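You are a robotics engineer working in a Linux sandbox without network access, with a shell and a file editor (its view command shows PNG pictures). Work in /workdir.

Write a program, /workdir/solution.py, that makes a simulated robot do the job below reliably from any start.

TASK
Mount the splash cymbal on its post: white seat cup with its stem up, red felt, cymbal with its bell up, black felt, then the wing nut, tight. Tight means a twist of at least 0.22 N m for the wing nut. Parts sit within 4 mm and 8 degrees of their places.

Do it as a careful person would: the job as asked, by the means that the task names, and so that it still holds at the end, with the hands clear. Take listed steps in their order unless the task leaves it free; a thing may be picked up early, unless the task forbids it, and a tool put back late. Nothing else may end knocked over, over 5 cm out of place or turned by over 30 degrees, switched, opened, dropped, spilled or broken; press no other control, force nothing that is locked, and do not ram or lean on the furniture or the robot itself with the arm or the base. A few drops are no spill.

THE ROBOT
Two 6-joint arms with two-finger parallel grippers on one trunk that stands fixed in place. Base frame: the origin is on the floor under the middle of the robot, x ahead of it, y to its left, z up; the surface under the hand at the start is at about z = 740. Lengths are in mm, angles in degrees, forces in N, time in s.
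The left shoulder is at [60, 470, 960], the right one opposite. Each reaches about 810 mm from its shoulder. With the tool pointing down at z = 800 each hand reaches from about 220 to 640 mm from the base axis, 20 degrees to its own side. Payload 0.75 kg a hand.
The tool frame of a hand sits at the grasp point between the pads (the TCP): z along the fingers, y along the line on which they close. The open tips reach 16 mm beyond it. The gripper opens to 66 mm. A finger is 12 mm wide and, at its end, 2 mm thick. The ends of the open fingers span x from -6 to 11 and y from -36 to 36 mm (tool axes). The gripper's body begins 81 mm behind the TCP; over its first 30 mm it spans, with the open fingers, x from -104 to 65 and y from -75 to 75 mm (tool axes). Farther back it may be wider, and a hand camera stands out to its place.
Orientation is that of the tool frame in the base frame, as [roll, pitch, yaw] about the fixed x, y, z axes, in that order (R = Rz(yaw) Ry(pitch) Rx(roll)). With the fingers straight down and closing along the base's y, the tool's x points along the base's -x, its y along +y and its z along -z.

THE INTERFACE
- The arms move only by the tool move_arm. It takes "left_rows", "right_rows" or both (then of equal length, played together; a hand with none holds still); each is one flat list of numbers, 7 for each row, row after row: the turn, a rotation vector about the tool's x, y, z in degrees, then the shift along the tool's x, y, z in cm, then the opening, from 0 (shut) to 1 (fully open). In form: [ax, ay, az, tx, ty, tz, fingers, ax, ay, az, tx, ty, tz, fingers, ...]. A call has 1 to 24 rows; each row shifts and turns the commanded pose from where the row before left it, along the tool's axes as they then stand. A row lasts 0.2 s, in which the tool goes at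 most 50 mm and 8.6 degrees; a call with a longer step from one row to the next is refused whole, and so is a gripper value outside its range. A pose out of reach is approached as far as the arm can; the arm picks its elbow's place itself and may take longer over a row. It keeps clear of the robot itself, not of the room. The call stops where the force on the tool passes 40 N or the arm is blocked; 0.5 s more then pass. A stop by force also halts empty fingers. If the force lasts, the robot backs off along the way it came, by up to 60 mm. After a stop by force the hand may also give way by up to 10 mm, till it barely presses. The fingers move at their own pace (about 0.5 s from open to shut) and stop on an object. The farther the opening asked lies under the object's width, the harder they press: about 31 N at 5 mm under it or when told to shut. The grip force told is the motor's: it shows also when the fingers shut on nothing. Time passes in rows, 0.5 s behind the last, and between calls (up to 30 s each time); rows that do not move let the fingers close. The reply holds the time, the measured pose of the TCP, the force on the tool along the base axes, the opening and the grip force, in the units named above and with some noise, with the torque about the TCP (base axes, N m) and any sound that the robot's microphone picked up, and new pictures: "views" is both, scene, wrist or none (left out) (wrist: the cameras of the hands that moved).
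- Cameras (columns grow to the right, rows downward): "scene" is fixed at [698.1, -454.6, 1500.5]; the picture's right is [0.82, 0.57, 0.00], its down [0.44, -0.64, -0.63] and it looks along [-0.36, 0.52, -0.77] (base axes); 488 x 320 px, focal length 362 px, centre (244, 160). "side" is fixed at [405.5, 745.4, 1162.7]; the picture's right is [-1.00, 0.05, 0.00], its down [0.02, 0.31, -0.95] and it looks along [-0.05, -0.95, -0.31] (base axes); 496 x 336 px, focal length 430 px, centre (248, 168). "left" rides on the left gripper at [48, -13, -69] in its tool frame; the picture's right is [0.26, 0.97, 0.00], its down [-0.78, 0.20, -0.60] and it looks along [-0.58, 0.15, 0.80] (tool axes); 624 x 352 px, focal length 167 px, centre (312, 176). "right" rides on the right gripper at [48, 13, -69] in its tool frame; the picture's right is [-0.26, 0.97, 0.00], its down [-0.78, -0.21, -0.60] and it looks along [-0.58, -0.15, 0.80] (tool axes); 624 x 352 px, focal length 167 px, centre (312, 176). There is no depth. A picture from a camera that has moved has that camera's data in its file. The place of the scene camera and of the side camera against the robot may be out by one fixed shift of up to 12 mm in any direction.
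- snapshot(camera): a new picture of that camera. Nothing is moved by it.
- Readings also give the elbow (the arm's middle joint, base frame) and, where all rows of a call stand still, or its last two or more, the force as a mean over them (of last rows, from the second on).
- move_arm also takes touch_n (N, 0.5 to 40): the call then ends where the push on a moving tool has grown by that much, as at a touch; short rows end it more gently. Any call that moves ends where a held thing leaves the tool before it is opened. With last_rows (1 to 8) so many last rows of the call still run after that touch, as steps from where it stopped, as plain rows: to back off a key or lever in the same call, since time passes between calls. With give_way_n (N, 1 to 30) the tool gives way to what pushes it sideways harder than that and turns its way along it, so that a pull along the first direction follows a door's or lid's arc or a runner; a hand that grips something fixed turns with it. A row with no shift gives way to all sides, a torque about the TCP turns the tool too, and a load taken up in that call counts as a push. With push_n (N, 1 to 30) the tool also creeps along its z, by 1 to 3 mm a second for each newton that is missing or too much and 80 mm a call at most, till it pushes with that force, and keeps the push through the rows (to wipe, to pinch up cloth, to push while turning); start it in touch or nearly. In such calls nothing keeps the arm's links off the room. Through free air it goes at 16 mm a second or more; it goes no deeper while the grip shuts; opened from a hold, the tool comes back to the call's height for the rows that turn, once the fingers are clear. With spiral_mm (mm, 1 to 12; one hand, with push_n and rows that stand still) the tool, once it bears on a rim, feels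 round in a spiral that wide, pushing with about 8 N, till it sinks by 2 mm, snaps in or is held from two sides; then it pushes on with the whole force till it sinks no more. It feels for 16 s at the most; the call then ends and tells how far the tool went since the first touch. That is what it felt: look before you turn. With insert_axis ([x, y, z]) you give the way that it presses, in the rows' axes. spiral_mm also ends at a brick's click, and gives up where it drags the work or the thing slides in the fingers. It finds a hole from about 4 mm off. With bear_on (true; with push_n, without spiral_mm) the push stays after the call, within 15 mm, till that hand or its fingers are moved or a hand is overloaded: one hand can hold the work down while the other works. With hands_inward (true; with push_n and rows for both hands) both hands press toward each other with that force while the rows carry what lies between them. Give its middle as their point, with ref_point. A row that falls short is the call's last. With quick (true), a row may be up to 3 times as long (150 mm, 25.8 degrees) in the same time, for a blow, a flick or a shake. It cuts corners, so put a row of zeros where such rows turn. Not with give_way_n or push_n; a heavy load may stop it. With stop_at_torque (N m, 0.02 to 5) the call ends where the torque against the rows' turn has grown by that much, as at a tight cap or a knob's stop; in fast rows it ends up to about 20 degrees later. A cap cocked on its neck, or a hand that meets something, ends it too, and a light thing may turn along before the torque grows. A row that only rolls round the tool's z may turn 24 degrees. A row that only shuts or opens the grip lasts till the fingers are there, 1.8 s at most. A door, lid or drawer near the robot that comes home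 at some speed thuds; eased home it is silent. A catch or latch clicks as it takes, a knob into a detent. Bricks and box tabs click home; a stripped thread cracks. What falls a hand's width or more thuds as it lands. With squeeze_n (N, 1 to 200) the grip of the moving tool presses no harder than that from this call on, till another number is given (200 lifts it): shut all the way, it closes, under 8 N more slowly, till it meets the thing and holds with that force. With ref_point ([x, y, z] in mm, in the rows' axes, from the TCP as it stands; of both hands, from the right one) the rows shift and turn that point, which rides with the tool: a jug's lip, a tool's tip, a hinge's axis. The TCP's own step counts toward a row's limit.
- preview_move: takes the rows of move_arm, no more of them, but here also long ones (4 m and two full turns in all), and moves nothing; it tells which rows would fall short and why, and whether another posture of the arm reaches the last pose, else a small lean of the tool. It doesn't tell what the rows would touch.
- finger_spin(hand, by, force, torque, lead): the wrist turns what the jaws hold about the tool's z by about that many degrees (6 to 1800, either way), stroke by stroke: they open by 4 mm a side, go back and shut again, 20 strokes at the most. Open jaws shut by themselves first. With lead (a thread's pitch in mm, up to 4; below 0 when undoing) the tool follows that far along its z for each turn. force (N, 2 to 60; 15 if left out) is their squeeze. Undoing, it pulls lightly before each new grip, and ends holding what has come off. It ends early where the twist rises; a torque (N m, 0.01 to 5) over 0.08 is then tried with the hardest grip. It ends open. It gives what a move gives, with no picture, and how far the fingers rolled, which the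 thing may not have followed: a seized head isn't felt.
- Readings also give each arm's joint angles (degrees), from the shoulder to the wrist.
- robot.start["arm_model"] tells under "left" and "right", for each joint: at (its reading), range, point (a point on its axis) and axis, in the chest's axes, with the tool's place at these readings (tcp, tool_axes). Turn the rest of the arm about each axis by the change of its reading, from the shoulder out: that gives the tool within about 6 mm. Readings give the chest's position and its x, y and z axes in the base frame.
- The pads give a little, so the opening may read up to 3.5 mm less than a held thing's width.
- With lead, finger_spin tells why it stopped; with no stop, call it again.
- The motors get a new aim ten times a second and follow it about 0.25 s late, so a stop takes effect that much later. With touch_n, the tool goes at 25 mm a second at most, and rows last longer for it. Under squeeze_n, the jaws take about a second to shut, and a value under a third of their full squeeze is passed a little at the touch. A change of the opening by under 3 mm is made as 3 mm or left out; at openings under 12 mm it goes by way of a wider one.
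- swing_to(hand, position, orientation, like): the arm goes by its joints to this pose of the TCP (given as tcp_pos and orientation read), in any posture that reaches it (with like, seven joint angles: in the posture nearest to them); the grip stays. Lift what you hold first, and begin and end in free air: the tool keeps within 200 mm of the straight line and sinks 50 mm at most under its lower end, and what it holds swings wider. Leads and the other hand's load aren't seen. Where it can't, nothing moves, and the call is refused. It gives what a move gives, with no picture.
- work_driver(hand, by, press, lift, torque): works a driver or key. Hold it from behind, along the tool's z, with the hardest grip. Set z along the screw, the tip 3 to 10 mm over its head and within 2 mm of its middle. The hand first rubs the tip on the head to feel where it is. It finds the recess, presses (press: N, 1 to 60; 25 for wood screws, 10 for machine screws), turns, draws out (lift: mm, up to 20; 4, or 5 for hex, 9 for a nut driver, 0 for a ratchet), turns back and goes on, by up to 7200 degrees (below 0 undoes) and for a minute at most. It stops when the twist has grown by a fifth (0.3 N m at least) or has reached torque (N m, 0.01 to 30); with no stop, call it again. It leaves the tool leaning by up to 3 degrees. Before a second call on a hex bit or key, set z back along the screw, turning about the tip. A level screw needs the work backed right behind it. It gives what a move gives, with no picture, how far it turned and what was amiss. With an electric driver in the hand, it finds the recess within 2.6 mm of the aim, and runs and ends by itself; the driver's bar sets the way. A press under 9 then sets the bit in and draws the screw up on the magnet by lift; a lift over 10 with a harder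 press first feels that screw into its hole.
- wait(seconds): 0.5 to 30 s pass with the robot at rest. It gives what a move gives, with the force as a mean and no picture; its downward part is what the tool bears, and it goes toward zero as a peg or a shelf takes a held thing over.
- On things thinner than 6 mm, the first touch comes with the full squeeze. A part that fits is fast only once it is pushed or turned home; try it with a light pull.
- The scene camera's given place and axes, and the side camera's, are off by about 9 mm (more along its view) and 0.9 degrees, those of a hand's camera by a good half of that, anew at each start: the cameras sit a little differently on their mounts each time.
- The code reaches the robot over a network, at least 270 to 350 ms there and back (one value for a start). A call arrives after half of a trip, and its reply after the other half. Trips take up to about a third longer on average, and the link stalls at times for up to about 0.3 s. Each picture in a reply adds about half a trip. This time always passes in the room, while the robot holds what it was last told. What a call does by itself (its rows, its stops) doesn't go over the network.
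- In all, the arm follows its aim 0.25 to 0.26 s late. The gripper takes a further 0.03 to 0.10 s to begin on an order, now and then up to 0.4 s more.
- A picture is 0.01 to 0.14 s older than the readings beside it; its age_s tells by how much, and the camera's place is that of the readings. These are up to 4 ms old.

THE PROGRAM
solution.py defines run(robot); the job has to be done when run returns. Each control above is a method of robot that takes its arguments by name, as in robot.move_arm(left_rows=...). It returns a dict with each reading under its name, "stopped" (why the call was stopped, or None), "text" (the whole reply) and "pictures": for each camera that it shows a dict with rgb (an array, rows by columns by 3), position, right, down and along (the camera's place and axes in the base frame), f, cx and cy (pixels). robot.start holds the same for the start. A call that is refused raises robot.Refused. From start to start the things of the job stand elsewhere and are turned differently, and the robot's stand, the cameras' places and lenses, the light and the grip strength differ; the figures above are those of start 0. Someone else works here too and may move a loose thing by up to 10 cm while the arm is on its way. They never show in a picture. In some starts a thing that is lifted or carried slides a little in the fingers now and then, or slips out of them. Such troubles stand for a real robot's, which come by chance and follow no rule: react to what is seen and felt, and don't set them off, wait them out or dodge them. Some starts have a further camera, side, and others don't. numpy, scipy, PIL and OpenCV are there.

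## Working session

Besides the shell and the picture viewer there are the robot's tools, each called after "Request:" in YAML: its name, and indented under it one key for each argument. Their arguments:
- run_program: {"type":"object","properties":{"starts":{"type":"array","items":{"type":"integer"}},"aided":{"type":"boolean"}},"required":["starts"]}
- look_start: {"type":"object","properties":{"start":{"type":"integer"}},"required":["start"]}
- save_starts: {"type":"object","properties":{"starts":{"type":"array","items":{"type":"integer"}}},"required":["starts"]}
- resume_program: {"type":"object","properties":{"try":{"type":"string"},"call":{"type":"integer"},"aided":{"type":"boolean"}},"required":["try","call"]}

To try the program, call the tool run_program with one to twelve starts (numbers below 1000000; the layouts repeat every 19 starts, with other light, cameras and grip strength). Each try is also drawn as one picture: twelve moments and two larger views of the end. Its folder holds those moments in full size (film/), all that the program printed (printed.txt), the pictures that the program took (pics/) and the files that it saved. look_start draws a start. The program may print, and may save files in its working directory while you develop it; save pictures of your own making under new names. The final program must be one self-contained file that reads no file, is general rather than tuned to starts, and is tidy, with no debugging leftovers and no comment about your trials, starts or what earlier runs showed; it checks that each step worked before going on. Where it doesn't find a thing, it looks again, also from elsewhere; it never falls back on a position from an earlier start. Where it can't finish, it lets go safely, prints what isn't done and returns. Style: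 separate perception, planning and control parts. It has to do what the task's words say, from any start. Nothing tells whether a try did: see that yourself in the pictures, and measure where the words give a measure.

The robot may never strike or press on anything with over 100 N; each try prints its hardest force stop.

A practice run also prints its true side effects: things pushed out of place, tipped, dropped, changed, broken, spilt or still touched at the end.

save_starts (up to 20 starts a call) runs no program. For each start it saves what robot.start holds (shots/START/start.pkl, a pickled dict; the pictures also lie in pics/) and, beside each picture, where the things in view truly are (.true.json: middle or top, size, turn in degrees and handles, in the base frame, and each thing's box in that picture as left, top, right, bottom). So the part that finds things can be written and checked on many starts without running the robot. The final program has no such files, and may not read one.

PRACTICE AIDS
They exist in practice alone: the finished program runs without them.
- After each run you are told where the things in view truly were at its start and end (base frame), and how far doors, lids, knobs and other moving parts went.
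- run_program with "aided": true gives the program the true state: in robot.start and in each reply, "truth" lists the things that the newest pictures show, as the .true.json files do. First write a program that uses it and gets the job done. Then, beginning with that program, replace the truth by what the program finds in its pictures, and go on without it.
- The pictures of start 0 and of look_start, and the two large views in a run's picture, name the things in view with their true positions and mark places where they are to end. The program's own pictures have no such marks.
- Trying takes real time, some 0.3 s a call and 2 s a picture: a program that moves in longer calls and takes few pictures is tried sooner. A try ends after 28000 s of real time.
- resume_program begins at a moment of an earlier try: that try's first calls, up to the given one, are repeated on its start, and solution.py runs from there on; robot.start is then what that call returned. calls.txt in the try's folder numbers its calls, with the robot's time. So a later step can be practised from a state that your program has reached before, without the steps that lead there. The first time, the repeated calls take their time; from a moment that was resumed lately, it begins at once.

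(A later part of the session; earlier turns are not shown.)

```bash
cd /workdir && cat src/d_control.py && cat src/a_geometry.py
```

```text
# ======================================================================================
# Control
# ======================================================================================

class Setback(Exception):
    """A step went wrong in a way that is worth another attempt."""


class Deadlock(Exception):
    """The job cannot be finished."""


class Arm:
    """Moves one arm. Goals are true poses of the fingers; the joints' sag and friction are allowed for."""

    def __init__(self, robot, side, world):
        self.robot, self.side, self.world = robot, side, world
        self.kinematics = world.kinematics[side]
        self._note(robot.start)
        picture = Picture(robot.start["pictures"][side])
        self.camera_as_read = inv(self.read) @ picture.pose
        self.mount = inv(find_fingers(picture, self.read, self.opening)[0]) @ picture.pose
        self.trim, self.lead, self.target = np.zeros(6), np.zeros(6), self.q
        self.aim = self.q - self._sag(self.q)
        self.fingers = 1.0

    def _note(self, reply):
        value = lambda key: np.array(reply[f"{self.side}_{key}"], float)
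        self.read = pose(Rotation.from_euler("xyz", value("orientation"), degrees=True).as_matrix(), value("tcp_pos"))
        self.q = self.kinematics.inverse(self.read, value("joint angles")[Kinematics.JOINTS])
        self.opening = float(value("opening"))
        self.twist = value("ft_torque") @ self.read[:3, 2]
        self.stopped = reply.get("stopped")

    @property
    def pose(self):
        return self.world.true_pose(self.side, self.read, self.q)

    def _send(self, rows, **options):
        """Play rows of turn and shift; False if the robot stopped them, after which the aim is set anew."""
        for first in range(0, len(rows), 24):
            flat = [float(x) for row in rows[first:first + 24] for x in (*row, self.fingers)]
            self._note(self.robot.move_arm(**{f"{self.side}_rows": flat}, views="none", **options))
            if stopped := self.stopped:
                self.aim = self.q - self._sag(self.q)
                self.relax()
                self.stopped = stopped
                return False
        return True

    def _play(self, aims):
        """Command these joint angles one after another."""
        rows, last = [], self.kinematics.forward(self.aim)
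        for aim in aims:
            T = self.kinematics.forward(aim)
            turn, move = rotvec(last[:3, :3].T @ T[:3, :3]), apply(inv(last), T[:3, 3])
            count = int(max(norm(move) / 48, norm(turn) / 8.4)) + 1
            rows += [np.r_[turn / count, rot(-turn * i / count) @ move / count / 10] for i in range(count)]
            last = T
        self.aim = aims[-1]
        return self._send(rows)

    def _track(self, path):
        """Bring the joints through these angles, with their aims ahead of them by their friction."""
        lead, aims = np.clip((self.aim + self._sag(self.q) - self.q) / self._friction(self.q), -1, 1), []
        for before, q in zip([self.q, *path], path):
            lead = np.clip(lead + (q - before) / 0.06, -1, 1)
            aims.append(np.clip(q - self._sag(q) + lead * self._friction(q), *self.kinematics.range.T))
        self.lead, self.target = lead, path[-1]
        return self._play(aims)

    def _command(self, aim):
        aim = np.clip(aim, *self.kinematics.range.T)
        T = self.kinematics.forward(aim)
        self._note(self.robot.swing_to(
            hand=self.side, position=T[:3, 3].tolist(), like=np.insert(aim, 2, 0).tolist(),
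            orientation=Rotation.from_matrix(T[:3, :3]).as_euler("xyz", degrees=True).tolist()))
        self.aim = self.q - self._sag(self.q) if self.stopped else aim

    def _sag(self, q):
        shoulder, elbow = self.kinematics.gravity(q)[:2]
        return self.trim + [0, 0.15 + 0.17 * shoulder, 0.1 * elbow, 0, 0, 0]

    def _friction(self, q):
        """By how much friction makes the joints trail their aims."""
        return np.array([0.17, 0.6 + 0.075 * abs(self.kinematics.gravity(q)[0]), 0.45, 0.2, 0.25, 0.22])

    def relax(self):
        """Stay here and press on nothing."""
        with suppress(self.robot.Refused):
            self._command(self.q - self._sag(self.q))

    def swing(self, q):
        """Go through free air to the joint angles q, straight in the joints; a refused swing is halved."""
        travel, self.trim = q - self.q, np.zeros(6)
        try:
            self._command(q - self._sag(q) + self._friction(q) * np.tanh(travel / 0.1))
        except self.robot.Refused:
            if abs(travel).max() < 8:
                self._track([q])
            else:
                self.swing(q - travel / 2)
                self.swing(q)
        if self.stopped:
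            raise Setback(self.stopped)

    def line(self, goal, pace=12.0, free=True):
        """Go straight to the goal, by about pace mm a row; False if stopped, which in free air is a setback."""
        step, path = gap(self.pose, goal), [self.q]
        count = int(max(norm(step[3:]), 3 * norm(step[:3])) / pace) + 1
        for T in between(self.pose, goal, np.arange(1, count + 1) / count):
            path.append(self.world.reading_for(self.side, T, path[-1]))
        if not self._track(path[1:]) and free:
            raise Setback(self.stopped)
        return not self.stopped

    def settle(self, goal, tolerance=1.5):
        """After a line through free air, come to the goal anew, allowing for what the joints were off."""
        for _ in range(2):
            if not self.stopped and norm(gap(self.pose, goal)[3:]) > tolerance:
                self.trim = np.clip(self.trim + self.q - self.target, -0.7, 0.7)
                q = self.world.reading_for(self.side, goal, self.q)
                self._track([q - back * self.lead for back in (0.3, 0.3, 0.3, 0.15, 0, 0)])

    def roll(self, angle, pace=20.0, **options):
        """Turn the hand about its fingers, by pace degrees a row; False if stopped."""
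        count = int(np.ceil(abs(angle) / pace))
        self.aim = self.aim + self.kinematics.signs * [0, 0, 0, 0, 0, angle]
        return self._send([np.r_[Z * angle / count, 0, 0, 0] for _ in range(count)], **options)

    def seek(self, push, width):
        """Press down and feel round for a hole."""
        if self._send([np.zeros(6)] * 4, push_n=push, spiral_mm=width, insert_axis=(-self.pose[2, :3]).tolist()):
            self.relax()

    def grip(self, opening, **options):
        self.fingers = float(np.clip(opening / FULL_OPENING, 0, 1))
        self._send([np.zeros(6)], **options)

    def photograph(self):
        """A view from the hand; the readings are brought up to date with it."""
        data = self.robot.snapshot(camera=self.side)["pictures"][self.side]
        self.read = camera_pose(data) @ inv(self.camera_as_read)
        self.q = self.kinematics.inverse(self.read, self.q)
        return self.world.aim(View(data, self.side, self.read, self.q, self.opening, self.mount))
"""Mount a splash cymbal on its post: seat cup, red felt, cymbal, black felt, wing nut.

Parts of this file, in order: geometry, perception, planning, control, the job.
Lengths are in mm and angles in degrees; a pose is a 4 x 4 matrix.
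"""
from collections import namedtuple
from contextlib import suppress
from copy import copy
from dataclasses import dataclass
from functools import cached_property
from itertools import product

import cv2
import numpy as np
from scipy.ndimage import distance_transform_edt
from scipy.spatial import ConvexHull
from scipy.spatial.transform import Rotation

# ======================================================================================
# Geometry
# ======================================================================================

X, Y, Z = np.eye(3)
SIDES = ("left", "right")
TABLE = 740.0
FULL_OPENING = 66.0


def norm(v):
    return np.linalg.norm(v, axis=-1)


def unit(v):
    v = np.asarray(v, float)
    return v / (norm(v)[..., None] + 1e-12)


def wrap(angle, period=360.0):
    return (angle + period / 2) % period - period / 2


def rot(vector):
    return cv2.Rodrigues(np.radians(np.asarray(vector, float)))[0]


def rotvec(R):
    return Rotation.from_matrix(R).as_rotvec(degrees=True)


def pose(R=np.eye(3), p=(0, 0, 0)):
    T = np.eye(4)
    T[:3, :3], T[:3, 3] = R, p
    return T


def shift(p):
    return pose(p=p)


def inv(T):
    return pose(T[:3, :3].T, -T[:3, :3].T @ T[:3, 3])


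def apply(T, points):
    return np.asarray(points, float) @ T[:3, :3].T + T[:3, 3]


def turn(vector):
    return pose(rot(vector))


def turn_about(point, vector):
    R = rot(vector)
    return pose(R, point - R @ point)


def nudge(T, step):
    """T turned about its own origin by step[:3] and shifted by step[3:], in the outer axes."""
    return pose(rot(step[:3]) @ T[:3, :3], T[:3, 3] + step[3:])


def gap(T, goal):
    """The step that nudges T to goal."""
    return np.r_[rotvec(goal[:3, :3] @ T[:3, :3].T), goal[:3, 3] - T[:3, 3]]


def between(start, goal, shares):
    """Poses on the straight way from start to goal."""
    step = gap(start, goal)
    return np.array([nudge(start, step * share) for share in shares])


def heading_of(v):
    return np.degrees(np.arctan2(v[1], v[0]))


def direction(heading):
    return rot(Z * heading) @ X


def angle_between(a, b):
    return np.degrees(np.arccos(np.clip(unit(a) @ unit(b), -1, 1)))


def grid(reach, step, axes):
    """Shifts along the given axes, up to reach either way."""
    steps = np.arange(-np.ceil(reach / step), np.ceil(reach / step) + 1) * step
    return np.stack(np.meshgrid(*[steps] * len(axes)), -1).reshape(-1, len(axes)) @ np.array(axes)


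def ring(radius, z=0.0, count=48):
    angles = np.arange(count) * 2 * np.pi / count
    return np.c_[radius * np.cos(angles), radius * np.sin(angles), np.full(count, float(z))]


def along_loop(corners, spacing):
    """Evenly spaced points round a closed polygon, and its direction at each."""
    sides = np.roll(corners, -1, 0) - corners
    ends = np.cumsum(norm(sides))
    count = max(8, int(ends[-1] / spacing))
    at = (np.arange(count) + 0.5) * ends[-1] / count
    side = np.searchsorted(ends, at)
    tangents = unit(sides[side])
    return corners[side] + sides[side] - (ends[side] - at)[:, None] * tangents, tangents


def hand_axes(heading, tilt=0.0, roll=0.0):
    """Fingers down, then raised by tilt toward heading, then rolled about themselves."""
    return rot(Z * heading) @ rot(-Y * tilt) @ np.diag([-1.0, 1.0, -1.0]) @ rot(Z * roll)


def hand_at(point, R, on_tool):
    """The hand's pose with axes R that brings a point of the tool to the given point."""
    return pose(R, point - R @ on_tool)


class Kinematics:
    """One arm: waist, shoulder, elbow and a spherical wrist, as the robot's model gives them."""

    JOINTS = [0, 1, 3, 4, 5, 6]

    def __init__(self, model, chest):
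        pick = lambda key: np.array(model[key], float)[self.JOINTS]
        self.at, self.range = pick("at"), pick("range")
        self.points, self.axes = pick("point") + chest, unit(pick("axis"))
        R = Rotation.from_matrix(np.transpose(model["tool_axes"])).as_matrix()
        self.tool = pose(R, np.add(model["tcp"], chest))
        self.shoulder, elbow, wrist = self.points[[1, 2, 4]]
        self.upper, self.fore = norm(elbow - self.shoulder), norm(wrist - elbow)
        self.wrist_in_tool = apply(inv(self.tool), wrist)
        pitch = np.cross(Z, wrist - self.shoulder)
        self.signs = np.sign((self.axes * [Z, pitch, pitch, wrist - elbow, pitch, R[:, 2]]).sum(1))
        self.zero = self.at - self.signs * self._angles(self.tool, np.sign(self.at[4]))

    def chain(self, q):
        """The tool's pose, and a point and the direction of each joint's axis."""
        T, points, axes = np.eye(4), [], []
        for point, axis, angle in zip(self.points, self.axes, q - self.at):
            points.append(apply(T, point))
            axes.append(T[:3, :3] @ axis)
            T = T @ turn_about(point, axis * angle)
        return T @ self.tool, np.array(points), np.array(axes)

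    def forward(self, q):
        return self.chain(q)[0]

    def gravity(self, q):
        """The torques of the arm's weight about shoulder, elbow, forearm and wrist, in N m."""
        tool, points, axes = self.chain(q)
        centres = [points[1:3].mean(0), 0.7 * points[2] + 0.3 * points[4], 0.3 * points[2] + 0.7 * points[4],
                   apply(tool, [-8, 0, -110])]
        arms = ((centres - points[1:5, None]) * np.cross(axes[1:5], Z)[:, None]).sum(2)
        return np.triu(arms) @ [8, 4, 4, 8] / 1000

    def _wrist(self, T):
        return T[..., :3, :3] @ self.wrist_in_tool + T[..., :3, 3] - self.shoulder

    def slack(self, T):
        """How much farther the wrist could go from the shoulder."""
        return self.upper + self.fore - norm(self._wrist(T))

    def _angles(self, T, bend):
        w = self._wrist(T)
        a, b, d = self.upper, self.fore, np.minimum(norm(w), self.upper + self.fore)
        heading, rise = np.arctan2(w[..., 1], w[..., 0]), np.arctan2(w[..., 2], norm(w[..., :2]))
        upper = rise + np.arccos(np.clip((a * a + d * d - b * b) / (2 * a * d), -1, 1))
        fore = rise - np.arccos(np.clip((b * b + d * d - a * a) / (2 * b * d), -1, 1))
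        along = np.stack([np.cos(heading) * np.cos(fore), np.sin(heading) * np.cos(fore), np.sin(fore)], -1)
        across = unit(np.cross(Z, w))
        M = np.stack([along, across, np.cross(along, across)], -2) @ T[..., :3, :3]
        roll = np.arctan2(bend * M[..., 1, 2], -bend * M[..., 2, 2])
        pitch = bend * np.arccos(np.clip(M[..., 0, 2], -1, 1))
        spin = np.arctan2(bend * M[..., 0, 1], -bend * M[..., 0, 0])
        return np.degrees(np.stack([heading, -upper, upper - fore, roll, pitch, spin], -1))

    def postures(self, T):
        """The joint angles for poses T with the wrist bent either way; they may exceed the joints' range."""
        return wrap(self.zero + self.signs * np.stack([self._angles(T, 1), self._angles(T, -1)]))

    def inverse(self, T, near):
        return min(near + wrap(self.postures(T) - near), key=lambda q: abs(q - near).sum())

    def leeway(self, q, joints=slice(None)):
        """How far the joints are from their ends."""
        return np.minimum(q - self.range[:, 0], self.range[:, 1] - q)[..., joints].min(-1)
```

```bash
cd /workdir && cat src/b1_shapes.py src/b2_pictures.py
```

```text
# ======================================================================================
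# Perception: the shapes of the things
# ======================================================================================

POST, REST = "post", "cymbal rest"
PARTS = CUP, RED, CYMBAL, BLACK, NUT = "seat cup", "red felt", "cymbal", "black felt", "wing nut"
FELTS = (RED, BLACK)
FELT_WIDTH = 37.4
ROD_TOP = 118.0
HOLE = Z * 19.5
# Heights of the undersides over the table: of the cymbal on its rest, and of the parts on the post.
ON_REST = 44.0
SEATS = {CUP: 70.0, RED: 77.6, CYMBAL: 71.8, BLACK: 92.0, NUT: 103.5}


class Shape:
    """A thing of convex pieces, with its origin in the middle of its underside and z along its hole.

    The outlines of the pieces and the closed lines show as edges; plain pieces only hide things.
    cue names the colour that sets the thing off from the table; without one, edges alone count.
    """

    def __init__(self, cue, pieces, lines=(), plain=()):
        self.cue, self.pieces, self.lines = cue, pieces, list(lines)
        self.solids = [np.unique(ConvexHull(piece).equations.round(3), axis=0) for piece in (*pieces, *plain)]
        self.columns = [(norm(piece[:, :2]).max(), piece[:, 2].max()) for piece in (*pieces, *plain)]
        self.corners = np.vstack([*pieces, *plain])
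        self.radius, self.height = np.max(self.columns, axis=0)
        self.middle = Z * np.vstack(pieces)[:, 2].max() / 2

    def blocks(self, starts, ends):
        """Which of the straight ways from starts to ends pass through the thing."""
        blocked = np.zeros(len(starts), bool)
        for planes in self.solids:
            a, b = (points @ planes[:, :3].T + planes[:, 3] + 0.15 for points in (starts, ends))
            cut = a / np.where(a == b, 1e-9, a - b)
            enter = np.where(a > 0, np.where(b < 0, cut, 2), 0).max(1)
            blocked |= enter < np.where((a <= 0) & (b > 0), cut, 1).min(1)
        return blocked

    def contains(self, points):
        return np.any([(points @ planes[:, :3].T + planes[:, 3] < 0.4).all(1) for planes in self.solids], axis=0)

    def outline(self, eye, up):
        """The edge points seen from the eye, their tangents, and which of them bound the thing.

        Chrome mirrors the table in its sides, so only the edges of its upper faces count.
        """
        sight = unit(self.middle - eye)
        right = unit(np.cross(sight, Z + 0.01 * X))
        loops = []
        for piece in self.pieces:
            seen = (piece - eye) @ np.c_[right, np.cross(sight, right), sight]
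            flat = (500 * seen[:, :2] / np.maximum(seen[:, 2:], 1)).astype(np.float32)
            loops.append(piece[cv2.convexHull(flat, clockwise=True, returnPoints=False)[:, 0]])
        edges = [along_loop(loop, 1.6 + self.radius / 40) for loop in loops + self.lines]
        points, tangents = (np.vstack(part) for part in zip(*edges))
        outer = np.arange(len(points)) < sum(len(edge[0]) for edge in edges[:len(loops)])
        visible = ~self.blocks(points, eye[None])
        if self.cue == "chrome":
            visible &= ~self.contains(points + 3 * up)
        bounding = outer & ~self.blocks(points, 2 * points - eye)
        return points[visible], tangents[visible], bounding[visible]

    def resting(self, tip, roll=0):
        """The thing's pose when it is rolled about its hole and tipped about x, with its middle over the origin."""
        R = rot(X * tip) @ rot(Z * roll)
        return pose(R, np.r_[-(R @ self.middle)[:2], -(self.corners @ R[2]).min()])


def lathe(*profile):
    return np.vstack([ring(radius, z, 120 if radius > 35 else 48) for radius, z in profile])


def cylinder(radius, foot, top):
    return lathe((radius, foot), (radius, top))


def felt_shape(cue, width=FELT_WIDTH):
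    """A felt, pressed to an oval of this width along y."""
    squash = np.array([1, width / FELT_WIDTH, 1])
    return Shape(cue, [cylinder(FELT_WIDTH / 2, 0, 12) * squash], [ring(6.8, z) * squash for z in (0, 12)])


def nut_shape(cue):
    wing = np.array([(10.3, 0, 3), (20, 0, 8.5), (23.5, 0, 20), (22, 0, 24.5), (17, 0, 25), (14.5, 0, 24), (10, 0, 14)])
    faces = [[wing * [side, 1, 1] + Y * y for y in (-2.5, 2.5)] for side in (1, -1)]
    return Shape(cue, [cylinder(10.5, 0, 14), *map(np.vstack, faces)],
                 [*faces[0], *faces[1], *(ring(radius, z) for radius in (4, 10.5) for z in (0, 14))])


SHAPES = {
    POST: Shape("dark", [cylinder(41.9, 0, 4.7)],
                plain=[cylinder(15, 4.7, 21), cylinder(12.5, 21, 69.9), cylinder(4.2, 70, ROD_TOP)]),
    REST: Shape(None, [cylinder(40, 0, 15)], plain=[cylinder(17, 15, 62), cylinder(5, 62, 70)]),
    CUP: Shape("white", [cylinder(20, 0, 7.4), lathe((5.8, 7.4), (5.8, 30.5), (4.8, 32))], [ring(4.1, 32)]),
    RED: felt_shape("red"),
    BLACK: felt_shape("dark"),
    CYMBAL: Shape("gold", [lathe((76, 0), (76, 1), (32, 9.5)), lathe((32, 9.5), (25, 17.5), (20, 19.5))],
                  [ring(6.7, 19.5)]),
    NUT: nut_shape("chrome"),
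}
NUT_FROM_NEAR = nut_shape(None)
# The angle by which a part is tipped when it lies on its side.
TIPPED = {CUP: 121, RED: 90, BLACK: 90, NUT: 90}


def upright(T):
    return T[2, 2] > 0.9


def attitudes(name, fallen):
    """The poses in which a thing may rest with its middle over the table's origin."""
    shape = SHAPES[name]
    turned = lambda angles, *lie: [pose(rot(Z * angle), Z * TABLE) @ shape.resting(*lie) for angle in angles]
    if name == NUT:
        lies = [(90, 0)] + [(90, -20), (90, 20), (126, 0)] * fallen  # on its boss, on one wing too, or on both
        return turned(range(0, 180, 10), 0) + [T for lie in lies for T in turned(range(0, 360, 10), *lie)]
    if name == CYMBAL:
        return [shift(Z * (TABLE + height)) for height in (ON_REST, 0)[:1 + fallen]]
    return turned([0], 0) + (turned(range(0, 360, 12), TIPPED[name]) if fallen and name != POST else [])


# ======================================================================================
# Perception: pictures, and finding shapes in them
# ======================================================================================

def sample(image, pixels, method=cv2.INTER_LINEAR):
    rows = pixels.reshape(-1, pixels.shape[-2], 2).astype(np.float32)
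    values = [cv2.remap(image, part, None, method, borderMode=cv2.BORDER_REPLICATE)
              for part in np.array_split(rows, 1 + len(rows) // 30000)]
    return np.concatenate(values).reshape(pixels.shape[:-1] + image.shape[2:])


def camera_pose(data):
    return pose(Rotation.from_matrix(np.c_[data["right"], data["down"], data["along"]]).as_matrix(), data["position"])


Outline = namedtuple("Outline", "points tangents bounding share")
Match = namedtuple("Match", "score pose")


class Picture:
    """One camera's picture; pose is where the camera is believed to have been."""

    def __init__(self, data):
        self.rgb = data["rgb"].astype(np.float32)
        self.f = data["f"]
        self.centre = np.array([data["cx"], data["cy"]]) - 0.5
        self.size = np.array(self.rgb.shape[1::-1])
        self.pose = camera_pose(data)
        self.free = np.ones(self.rgb.shape[:2], np.uint8)
        self.smooth = cv2.GaussianBlur(self.rgb, (0, 0), 0.8)
        r, g, b = np.moveaxis(np.log(self.smooth + 10), 2, 0)
        glare = np.clip((self.smooth.min(2) - 190) / 40, 0, 1)
        vivid = cv2.dilate(np.maximum(r - b - 0.75, 0), np.ones((3, 3)))
        self.cues = {"red": r - g, "dark": -r, "white": 2.5 * r - g - 7 * vivid, "gold": 2.2 * r - g - 0.6 * b,
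                     "chrome": 4 * (r - g) + 0.6 * glare - 12 * vivid}

    @cached_property
    def grain(self):
        """Cosine and sine of twice the angle of the edges' normals, fading where there is no edge."""
        dx, dy = (cv2.Sobel(np.sqrt(self.smooth), -1, *order, scale=1 / 8) for order in ((1, 0), (0, 1)))
        xx, yy, xy = (dx * dx).sum(2), (dy * dy).sum(2), (dx * dy).sum(2)
        return np.dstack([xx - yy, 2 * xy]) / (xx + yy + 0.08)[..., None]

    def project(self, points, camera=None):
        local = apply(inv(self.pose if camera is None else camera), points)
        return self.centre + self.f * local[..., :2] / np.maximum(local[..., 2:], 1e-3)

    def pixel_size(self, points):
        """How many mm a pixel covers at the points."""
        return np.maximum(apply(inv(self.pose), points)[..., 2], 30) / self.f

    def shows(self, pixels, border=3):
        inside = ((pixels >= border) & (pixels < self.size - 1 - border)).all(-1)
        u, v = np.moveaxis(np.clip(np.round(pixels), 0, self.size - 1).astype(int), -1, 0)
        return inside & (self.free[v, u] > 0)

    def cover(self, points, margin=2):
        """Mark the convex hull of the points as hiding what lies behind it."""
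        hull = cv2.convexHull(np.clip(self.project(points), -5000, 5000).round().astype(np.int32))
        cv2.fillConvexPoly(self.free, hull, 0)
        cv2.polylines(self.free, [hull], True, 0, 2 * margin + 1)

    def unhidden(self, points, others):
        """Which points are in view, behind neither the hand nor one of the others (shape, pose)."""
        eye, keep = self.pose[:3, 3], self.shows(self.project(points))
        for shape, T in others:
            near = keep & (norm(np.cross(unit(points - eye), T[:3, 3] - eye)) < norm(shape.corners).max())
            if near.any():
                keep[near] = ~shape.blocks(apply(inv(T), points[near]), apply(inv(T), eye[None]))
        return keep

    def outline(self, shape, T, others=()):
        """The edges of a thing at pose T that are in view, and their share of all that face the camera."""
        points, tangents, bounding = shape.outline(apply(inv(T), self.pose[:3, 3]), T[2, :3])
        points, tangents = apply(T, points), tangents @ T[:3, :3].T
        keep = self.unhidden(points, others)
        return Outline(points[keep], tangents[keep], bounding[keep], keep.mean() if len(keep) else 0.0)

    def normals(self, points, tangents):
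        """The pixels of points on an edge, and the edge's outward normals there."""
        pixels = self.project(points)
        along = unit(self.project(points + 0.05 * tangents) - pixels)
        return pixels, np.c_[-along[:, 1], along[:, 0]]

    def trace(self, pixels, normals, reach):
        """The strongest edge near each pixel along its normal: where it is, and whether there is one."""
        steps = np.arange(-reach - 1, reach + 1.01, 0.25)
        line = pixels[:, None] + steps[:, None] * normals[:, None]
        across = np.c_[-normals[:, 1], normals[:, 0]][:, None]
        colours = sum(sample(self.rgb, line + k * across, cv2.INTER_CUBIC) for k in (-0.7, 0, 0.7)) / 3
        slope, steps = norm(colours[:, 6:] - colours[:, :-6]), steps[4:-4]
        before, middle, after = slope[:, :-2], slope[:, 1:-1], slope[:, 2:]
        peaks = (middle >= before) & (middle > after)
        best = np.arange(len(pixels)), np.argmax(peaks * middle * np.exp(-0.5 * (steps / reach) ** 2), 1)
        bend = np.minimum(before[best] - 2 * middle[best] + after[best], -1e-6)
        offset = steps[best[1]] + np.clip(0.125 * (before[best] - after[best]) / bend, -0.2, 0.2)
        return pixels + offset[:, None] * normals, peaks.any(1) & (middle[best] > 14)

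    def contrast(self, cue, pixels, normals, width=2.0):
        """By how much the cue is stronger inside an outline than outside, from -1 to 1."""
        image = self.cues[cue]
        step = sample(image, pixels - width * normals) - sample(image, pixels + width * normals)
        return np.clip(step / 0.4, -1, 1)

    def likeness(self, cue, outline, shifts):
        """How well the outline, moved by each of the shifts, agrees with the edges and colours; 1 at best."""
        points, tangents, bounding, _ = outline
        normals = self.normals(points, tangents)[1]
        pixels = self.project(points + shifts[:, None])
        shown = self.shows(pixels)
        doubled = np.c_[normals[:, 0] ** 2 - normals[:, 1] ** 2, 2 * normals[:, 0] * normals[:, 1]]
        edges = ((sample(self.grain, pixels) * doubled).sum(2) * shown).mean(1)
        if cue is None or not bounding.any():
            return edges
        colours = self.contrast(cue, pixels[:, bounding], normals[bounding]) * shown[:, bounding]
        return (edges + colours.mean(1)) / 2


def best_of(matches):
    return max(filter(None, matches), key=lambda match: match.score, default=None)


def best_match(picture, shape, poses, shifts, others=()):
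    """The best match among all poses and shifts; None if too little is in view."""
    matches = []
    for T in poses:
        outline = picture.outline(shape, T, others)
        if len(outline.points) >= 24 and outline.share > 0.3:
            scores = picture.likeness(shape.cue, outline, shifts) * np.sqrt(outline.share)
            matches.append(Match(scores.max(), shift(shifts[np.argmax(scores)]) @ T))
    return best_of(matches)


def robust_step(residual, jacobian, scale, sigma, information, error):
    """One Gauss-Newton step against outliers; error is the estimate's distance from its prior."""
    weight = 1 / (1 + (residual / scale) ** 2) / sigma ** 2
    hessian = information + jacobian.T @ (jacobian * weight[:, None])
    return -np.linalg.solve(hessian, jacobian.T @ (weight * residual) + information @ error), hessian


def fit_pose(picture, outline, start, prior, spread, axes=np.eye(3), reaches=(3, 2, 1.5, 1.5)):
    """Refine a rigid thing's pose so that its edges lie on the picture's.

    outline(T) gives edge points and tangents; spread is the prior's, in turns about and shifts along
    the given axes. Returns the pose and the share of the outline that has an edge on it.
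    """
    frame = np.kron(np.eye(2), axes)
    information = frame @ np.diag(np.power(spread, -2.0)) @ frame.T
    T, share = start, 0.0
    for reach in reaches:
        points, tangents = outline(T)[:2]
        if len(points) < 8:
            return T, 0.0
        pixels, normals = picture.normals(points, tangents)
        found, good = picture.trace(pixels, normals, reach)
        local = apply(inv(T), points)
        miss = lambda P: ((picture.project(apply(P, local)) - found) * normals).sum(1) * good
        for _ in range(3):
            residual = miss(T)
            jacobian = np.transpose([miss(nudge(T, 0.01 * step)) - residual for step in np.eye(6)]) / 0.01
            T = nudge(T, robust_step(residual, jacobian, reach / 4, 0.5, information, gap(prior, T))[0])
        share = np.mean(good & (abs(miss(T)) < 0.6))
    return T, share


def refine(picture, shape, T, spread, others, axes=np.eye(3)):
    T = fit_pose(picture, lambda P: picture.outline(shape, P, others), T, T, spread, axes)[0]
    return best_match(picture, shape, [T], np.zeros((1, 3)), others)


def likely_spots(picture, name, places, others, count):
    """Those of the places (x, y) at which a blob of the thing's size and colour stands out most."""
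    shape = SHAPES[name]
    middles = np.c_[places, np.full(len(places), TABLE + shape.middle[2] * 0.7 + ON_REST * (name == CYMBAL))]
    inner = np.vstack([ring(shape.radius * k, 0, 8) for k in (0.45, 0.75)])
    pixels = picture.project(middles[:, None] + np.vstack([inner, ring(shape.radius * 1.15 + 9, 0, 12)]))
    values = sample(picture.cues[shape.cue], pixels)
    around = np.sort(values[:, len(inner):], axis=1)[:, 8:9]
    scores = np.tanh((values[:, :len(inner)] - around) / 0.4).mean(1) * (picture.shows(pixels).mean(1) > 0.7)
    scores *= 1 - norm(sample(picture.grain, pixels[:, len(inner):])).mean(1)
    likely = (scores > 0.08) & (picture.pixel_size(middles) < 2.2 + shape.radius / 60)
    for other, T in others:
        likely &= norm(places - apply(T, other.middle)[:2]) > (other.radius + 14) * (T[2, 3] < TABLE + 20)
    likely[likely] = picture.unhidden(middles[likely], others)
    spots = []
    while len(spots) < count and likely.any():
        spots.append(places[np.argmax(scores * likely)])
        likely &= norm(places - spots[-1]) > shape.radius + 10
    return spots


def rest_match(picture, name, poses, reach, others):
    """The likeness and pose of a thing that rests within reach of one of the poses; None if out of view."""
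    step = picture.pixel_size(poses[0][:3, 3])
    shape = NUT_FROM_NEAR if name == NUT and upright(poses[0]) and step < 0.8 else SHAPES[name]
    match = best_match(picture, shape, poses, grid(reach, max(step, reach / 9), (X, Y)), others)
    spin = 8 if name == NUT or not upright(poses[0]) else 0.01
    return match and refine(picture, shape, match.pose, [0.01, 0.01, spin, 5, 5, 0.01], others)


def search(picture, name, places, others, fallen):
    """The likeness and pose of what looks most like the thing at the places (x, y); None if nothing does."""
    matches = [rest_match(picture, name, [shift([*spot, 0]) @ T for T in attitudes(name, fallen)], 12, others)
               for spot in likely_spots(picture, name, places, others, 3)]
    whole = [match for match in matches if match and picture.outline(SHAPES[name], match.pose, others).share > 0.85]
    return best_of(discount(picture, name, match, others) if fallen or name == NUT else match for match in whole)


def bare_table(picture, things):
    """The mask of the smooth, evenly tinted area that surrounds the things (shape, pose)."""
    seeds = np.vstack([ring(shape.radius + k, TABLE, 12) + np.r_[T[:2, 3], 0] for shape, T in things for k in (15, 40)])
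    u, v = picture.project(seeds[picture.unhidden(seeds, things)]).round().astype(int).T
    if len(u) < 10:
        return np.zeros_like(picture.free)
    logs = np.log(cv2.GaussianBlur(picture.rgb, (0, 0), 1.3) + 10)
    hue = logs[..., ::2] - logs[..., 1:2]
    slope = np.hypot(*(cv2.Sobel(logs[..., 1], -1, *order, scale=1 / 8) for order in ((1, 0), (0, 1))))
    plain = (norm(hue - np.median(hue[v, u], axis=0)) < 0.09) & (slope < 0.03) & (picture.free > 0)
    labels = cv2.connectedComponents(cv2.erode(plain.astype(np.uint8), np.ones((3, 3))), connectivity=4)[1]
    votes = np.bincount(labels[v, u], minlength=labels.max() + 1)
    votes[0] = 0
    return cv2.dilate((votes >= 5)[labels].astype(np.uint8), np.ones((5, 5))) & picture.free


def discount(picture, name, match, others):
    """The match with its likeness lowered unless bare table surrounds it: it may be a detail of something larger."""
    shape, things = SHAPES[name], [(SHAPES[name], match.pose), *others]
    around = ring(shape.radius + 12, TABLE) + apply(match.pose, shape.middle) * [1, 1, 0]
    around = around[picture.unhidden(around, things)]
    bare = sample(bare_table(picture, things), picture.project(around), cv2.INTER_NEAREST).mean() if len(around) else 1
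    return Match(match.score * min(bare / 0.9, 1) ** 2, match.pose)


# ======================================================================================
# Perception: the fingers
# ======================================================================================

# Corners of one finger in the tool frame, with y measured from its pad.
FINGER_EDGES = [((8.0, 0.1, 16.1), (-1.65, 0.0, 16.0), np.linspace(0.2, 0.8, 6)),
                ((-1.65, 0.0, 16.0), (-18.1, 4.55, -30.0), np.linspace(0.08, 1, 20)),
                ((13.0, 12.35, -8.0), (8.0, 1.95, 16.1), np.linspace(0, 0.92, 20))]
FINGER_HULLS = [[(8, 0, 16), (8, 2, 16), (-1.7, 0, 16), (-1.7, 2, 16), (-28, 7, -58), (20, 7, -45),
                 (16, 19, -23), (-25, 40, -50)],
                [(21, 6, -30), (21, 41, -42), (19, 30, -30), (27, 6, -50), (27, 42, -50), (-28, 7, -60), (-28, 42, -60),
                 (24, 6, -70), (24, 42, -70)]]


def both_fingers(points, opening):
    points = np.add(points, Y * opening / 2)
    return points, points * [1, -1, 1]


def finger_outline(opening):
    points = np.vstack([np.add(a, np.outer(t, np.subtract(b, a))) for a, b, t in FINGER_EDGES])
    tangents = np.vstack([np.tile(unit(np.subtract(b, a)), (len(t), 1)) for a, b, t in FINGER_EDGES])
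    return np.vstack(both_fingers(points, opening)), np.vstack([tangents, tangents * [-1, 1, -1]])


def find_fingers(picture, tool, opening):
    """The pose of the fingers that the picture shows near the pose read, and how well it fits."""
    points, tangents = finger_outline(opening)
    outline = lambda T: (apply(T, points), tangents @ T[:3, :3].T)
    normals = picture.normals(*outline(tool))[1]
    shifts = grid(15, 1.5, (X, Y, Z))
    pixels = picture.project(outline(tool)[0] + shifts[:, None])
    best = shifts[np.argmax(picture.contrast("dark", pixels, normals).mean(1))]
    return fit_pose(picture, outline, shift(best) @ tool, tool, [0.4] * 3 + [5] * 3, reaches=(4, 3, 2, 1.5))


def finger_shape(opening):
    return Shape(None, [finger for hull in FINGER_HULLS for finger in both_fingers(hull, opening)])


class View(Picture):
    """A picture from a hand's camera, with that arm's readings and its fingers masked."""

    def __init__(self, data, side, read, q, opening, mount):
        super().__init__(data)
        self.side, self.read, self.q, self.opening, self.mount = side, read, q, opening, mount
        self.fingers = finger_shape(opening + 1)
        for finger in self.fingers.pieces:
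            self.cover(apply(self.tool, finger))

    @property
    def tool(self):
        return self.pose @ inv(self.mount)

    def close_up(self):
        """The picture without masks, and the fingers as a thing that hides only what is behind them."""
        bare = copy(self)
        bare.free = np.ones_like(self.free)
        return bare, [(self.fingers, self.tool)]


# ======================================================================================
# Perception: parts in the hand and on the post
# ======================================================================================

def shape_in_hand(name, opening):
    if name in FELTS:
        return felt_shape(SHAPES[name].cue, np.clip(opening + 1, 28, FELT_WIDTH))
    return NUT_FROM_NEAR if name == NUT else SHAPES[name]


def fit_in_hand(view, shape, expected, others):
    """The pose of a part that may have slid or tipped between the pads, and how well it fits."""
    bare, fingers = view.close_up()
    axes, others = view.tool[:3, :3], fingers + others
    match = best_match(bare, shape, [expected], grid(8, 0.7, axes.T[::2]), others)
    fits = [fit_pose(bare, lambda T: bare.outline(shape, T, others), start, expected, [2, 8, 2, 3, 0.7, 3], axes, (5, 3, 2, 1.5))
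            for start in (expected, match.pose if match else expected)]
    return max(fits, key=lambda fit: fit[1])


def fit_cymbal(view, expected, others):
    """The pose of the cymbal near the expected one, and how well it fits."""
    bare, fingers = view.close_up()
    shape, others = SHAPES[CYMBAL], fingers + others
    match = best_match(bare, shape, [expected], grid(14, 2, (X, Y, Z)), others)
    return fit_pose(bare, lambda T: bare.outline(shape, T, others), match.pose if match else expected, expected,
                    [8, 8, 0.1, 10, 10, 10], reaches=(8, 5, 3, 2, 1.5))


def find_on_post(name, view, seat, others):
    """The likeness and pose of a small part somewhere on the rod, at or over its seat."""
    bare, fingers = view.close_up()
    shape, others = NUT_FROM_NEAR if name == NUT else SHAPES[name], fingers + others
    rises = np.arange(-2, TABLE + ROD_TOP - seat[2, 3], 0.7)
    shifts = (np.outer(rises, Z)[:, None] + grid(1.4, 0.7, (X, Y))).reshape(-1, 3)
    poses = [seat @ turn(Z * angle) for angle in (range(0, 180, 5) if name == NUT else [0])]
    match = best_match(bare, shape, poses, shifts, others)
    return match and refine(bare, shape, match.pose, [2, 2, 4, 0.7, 0.7, 4], others)
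```

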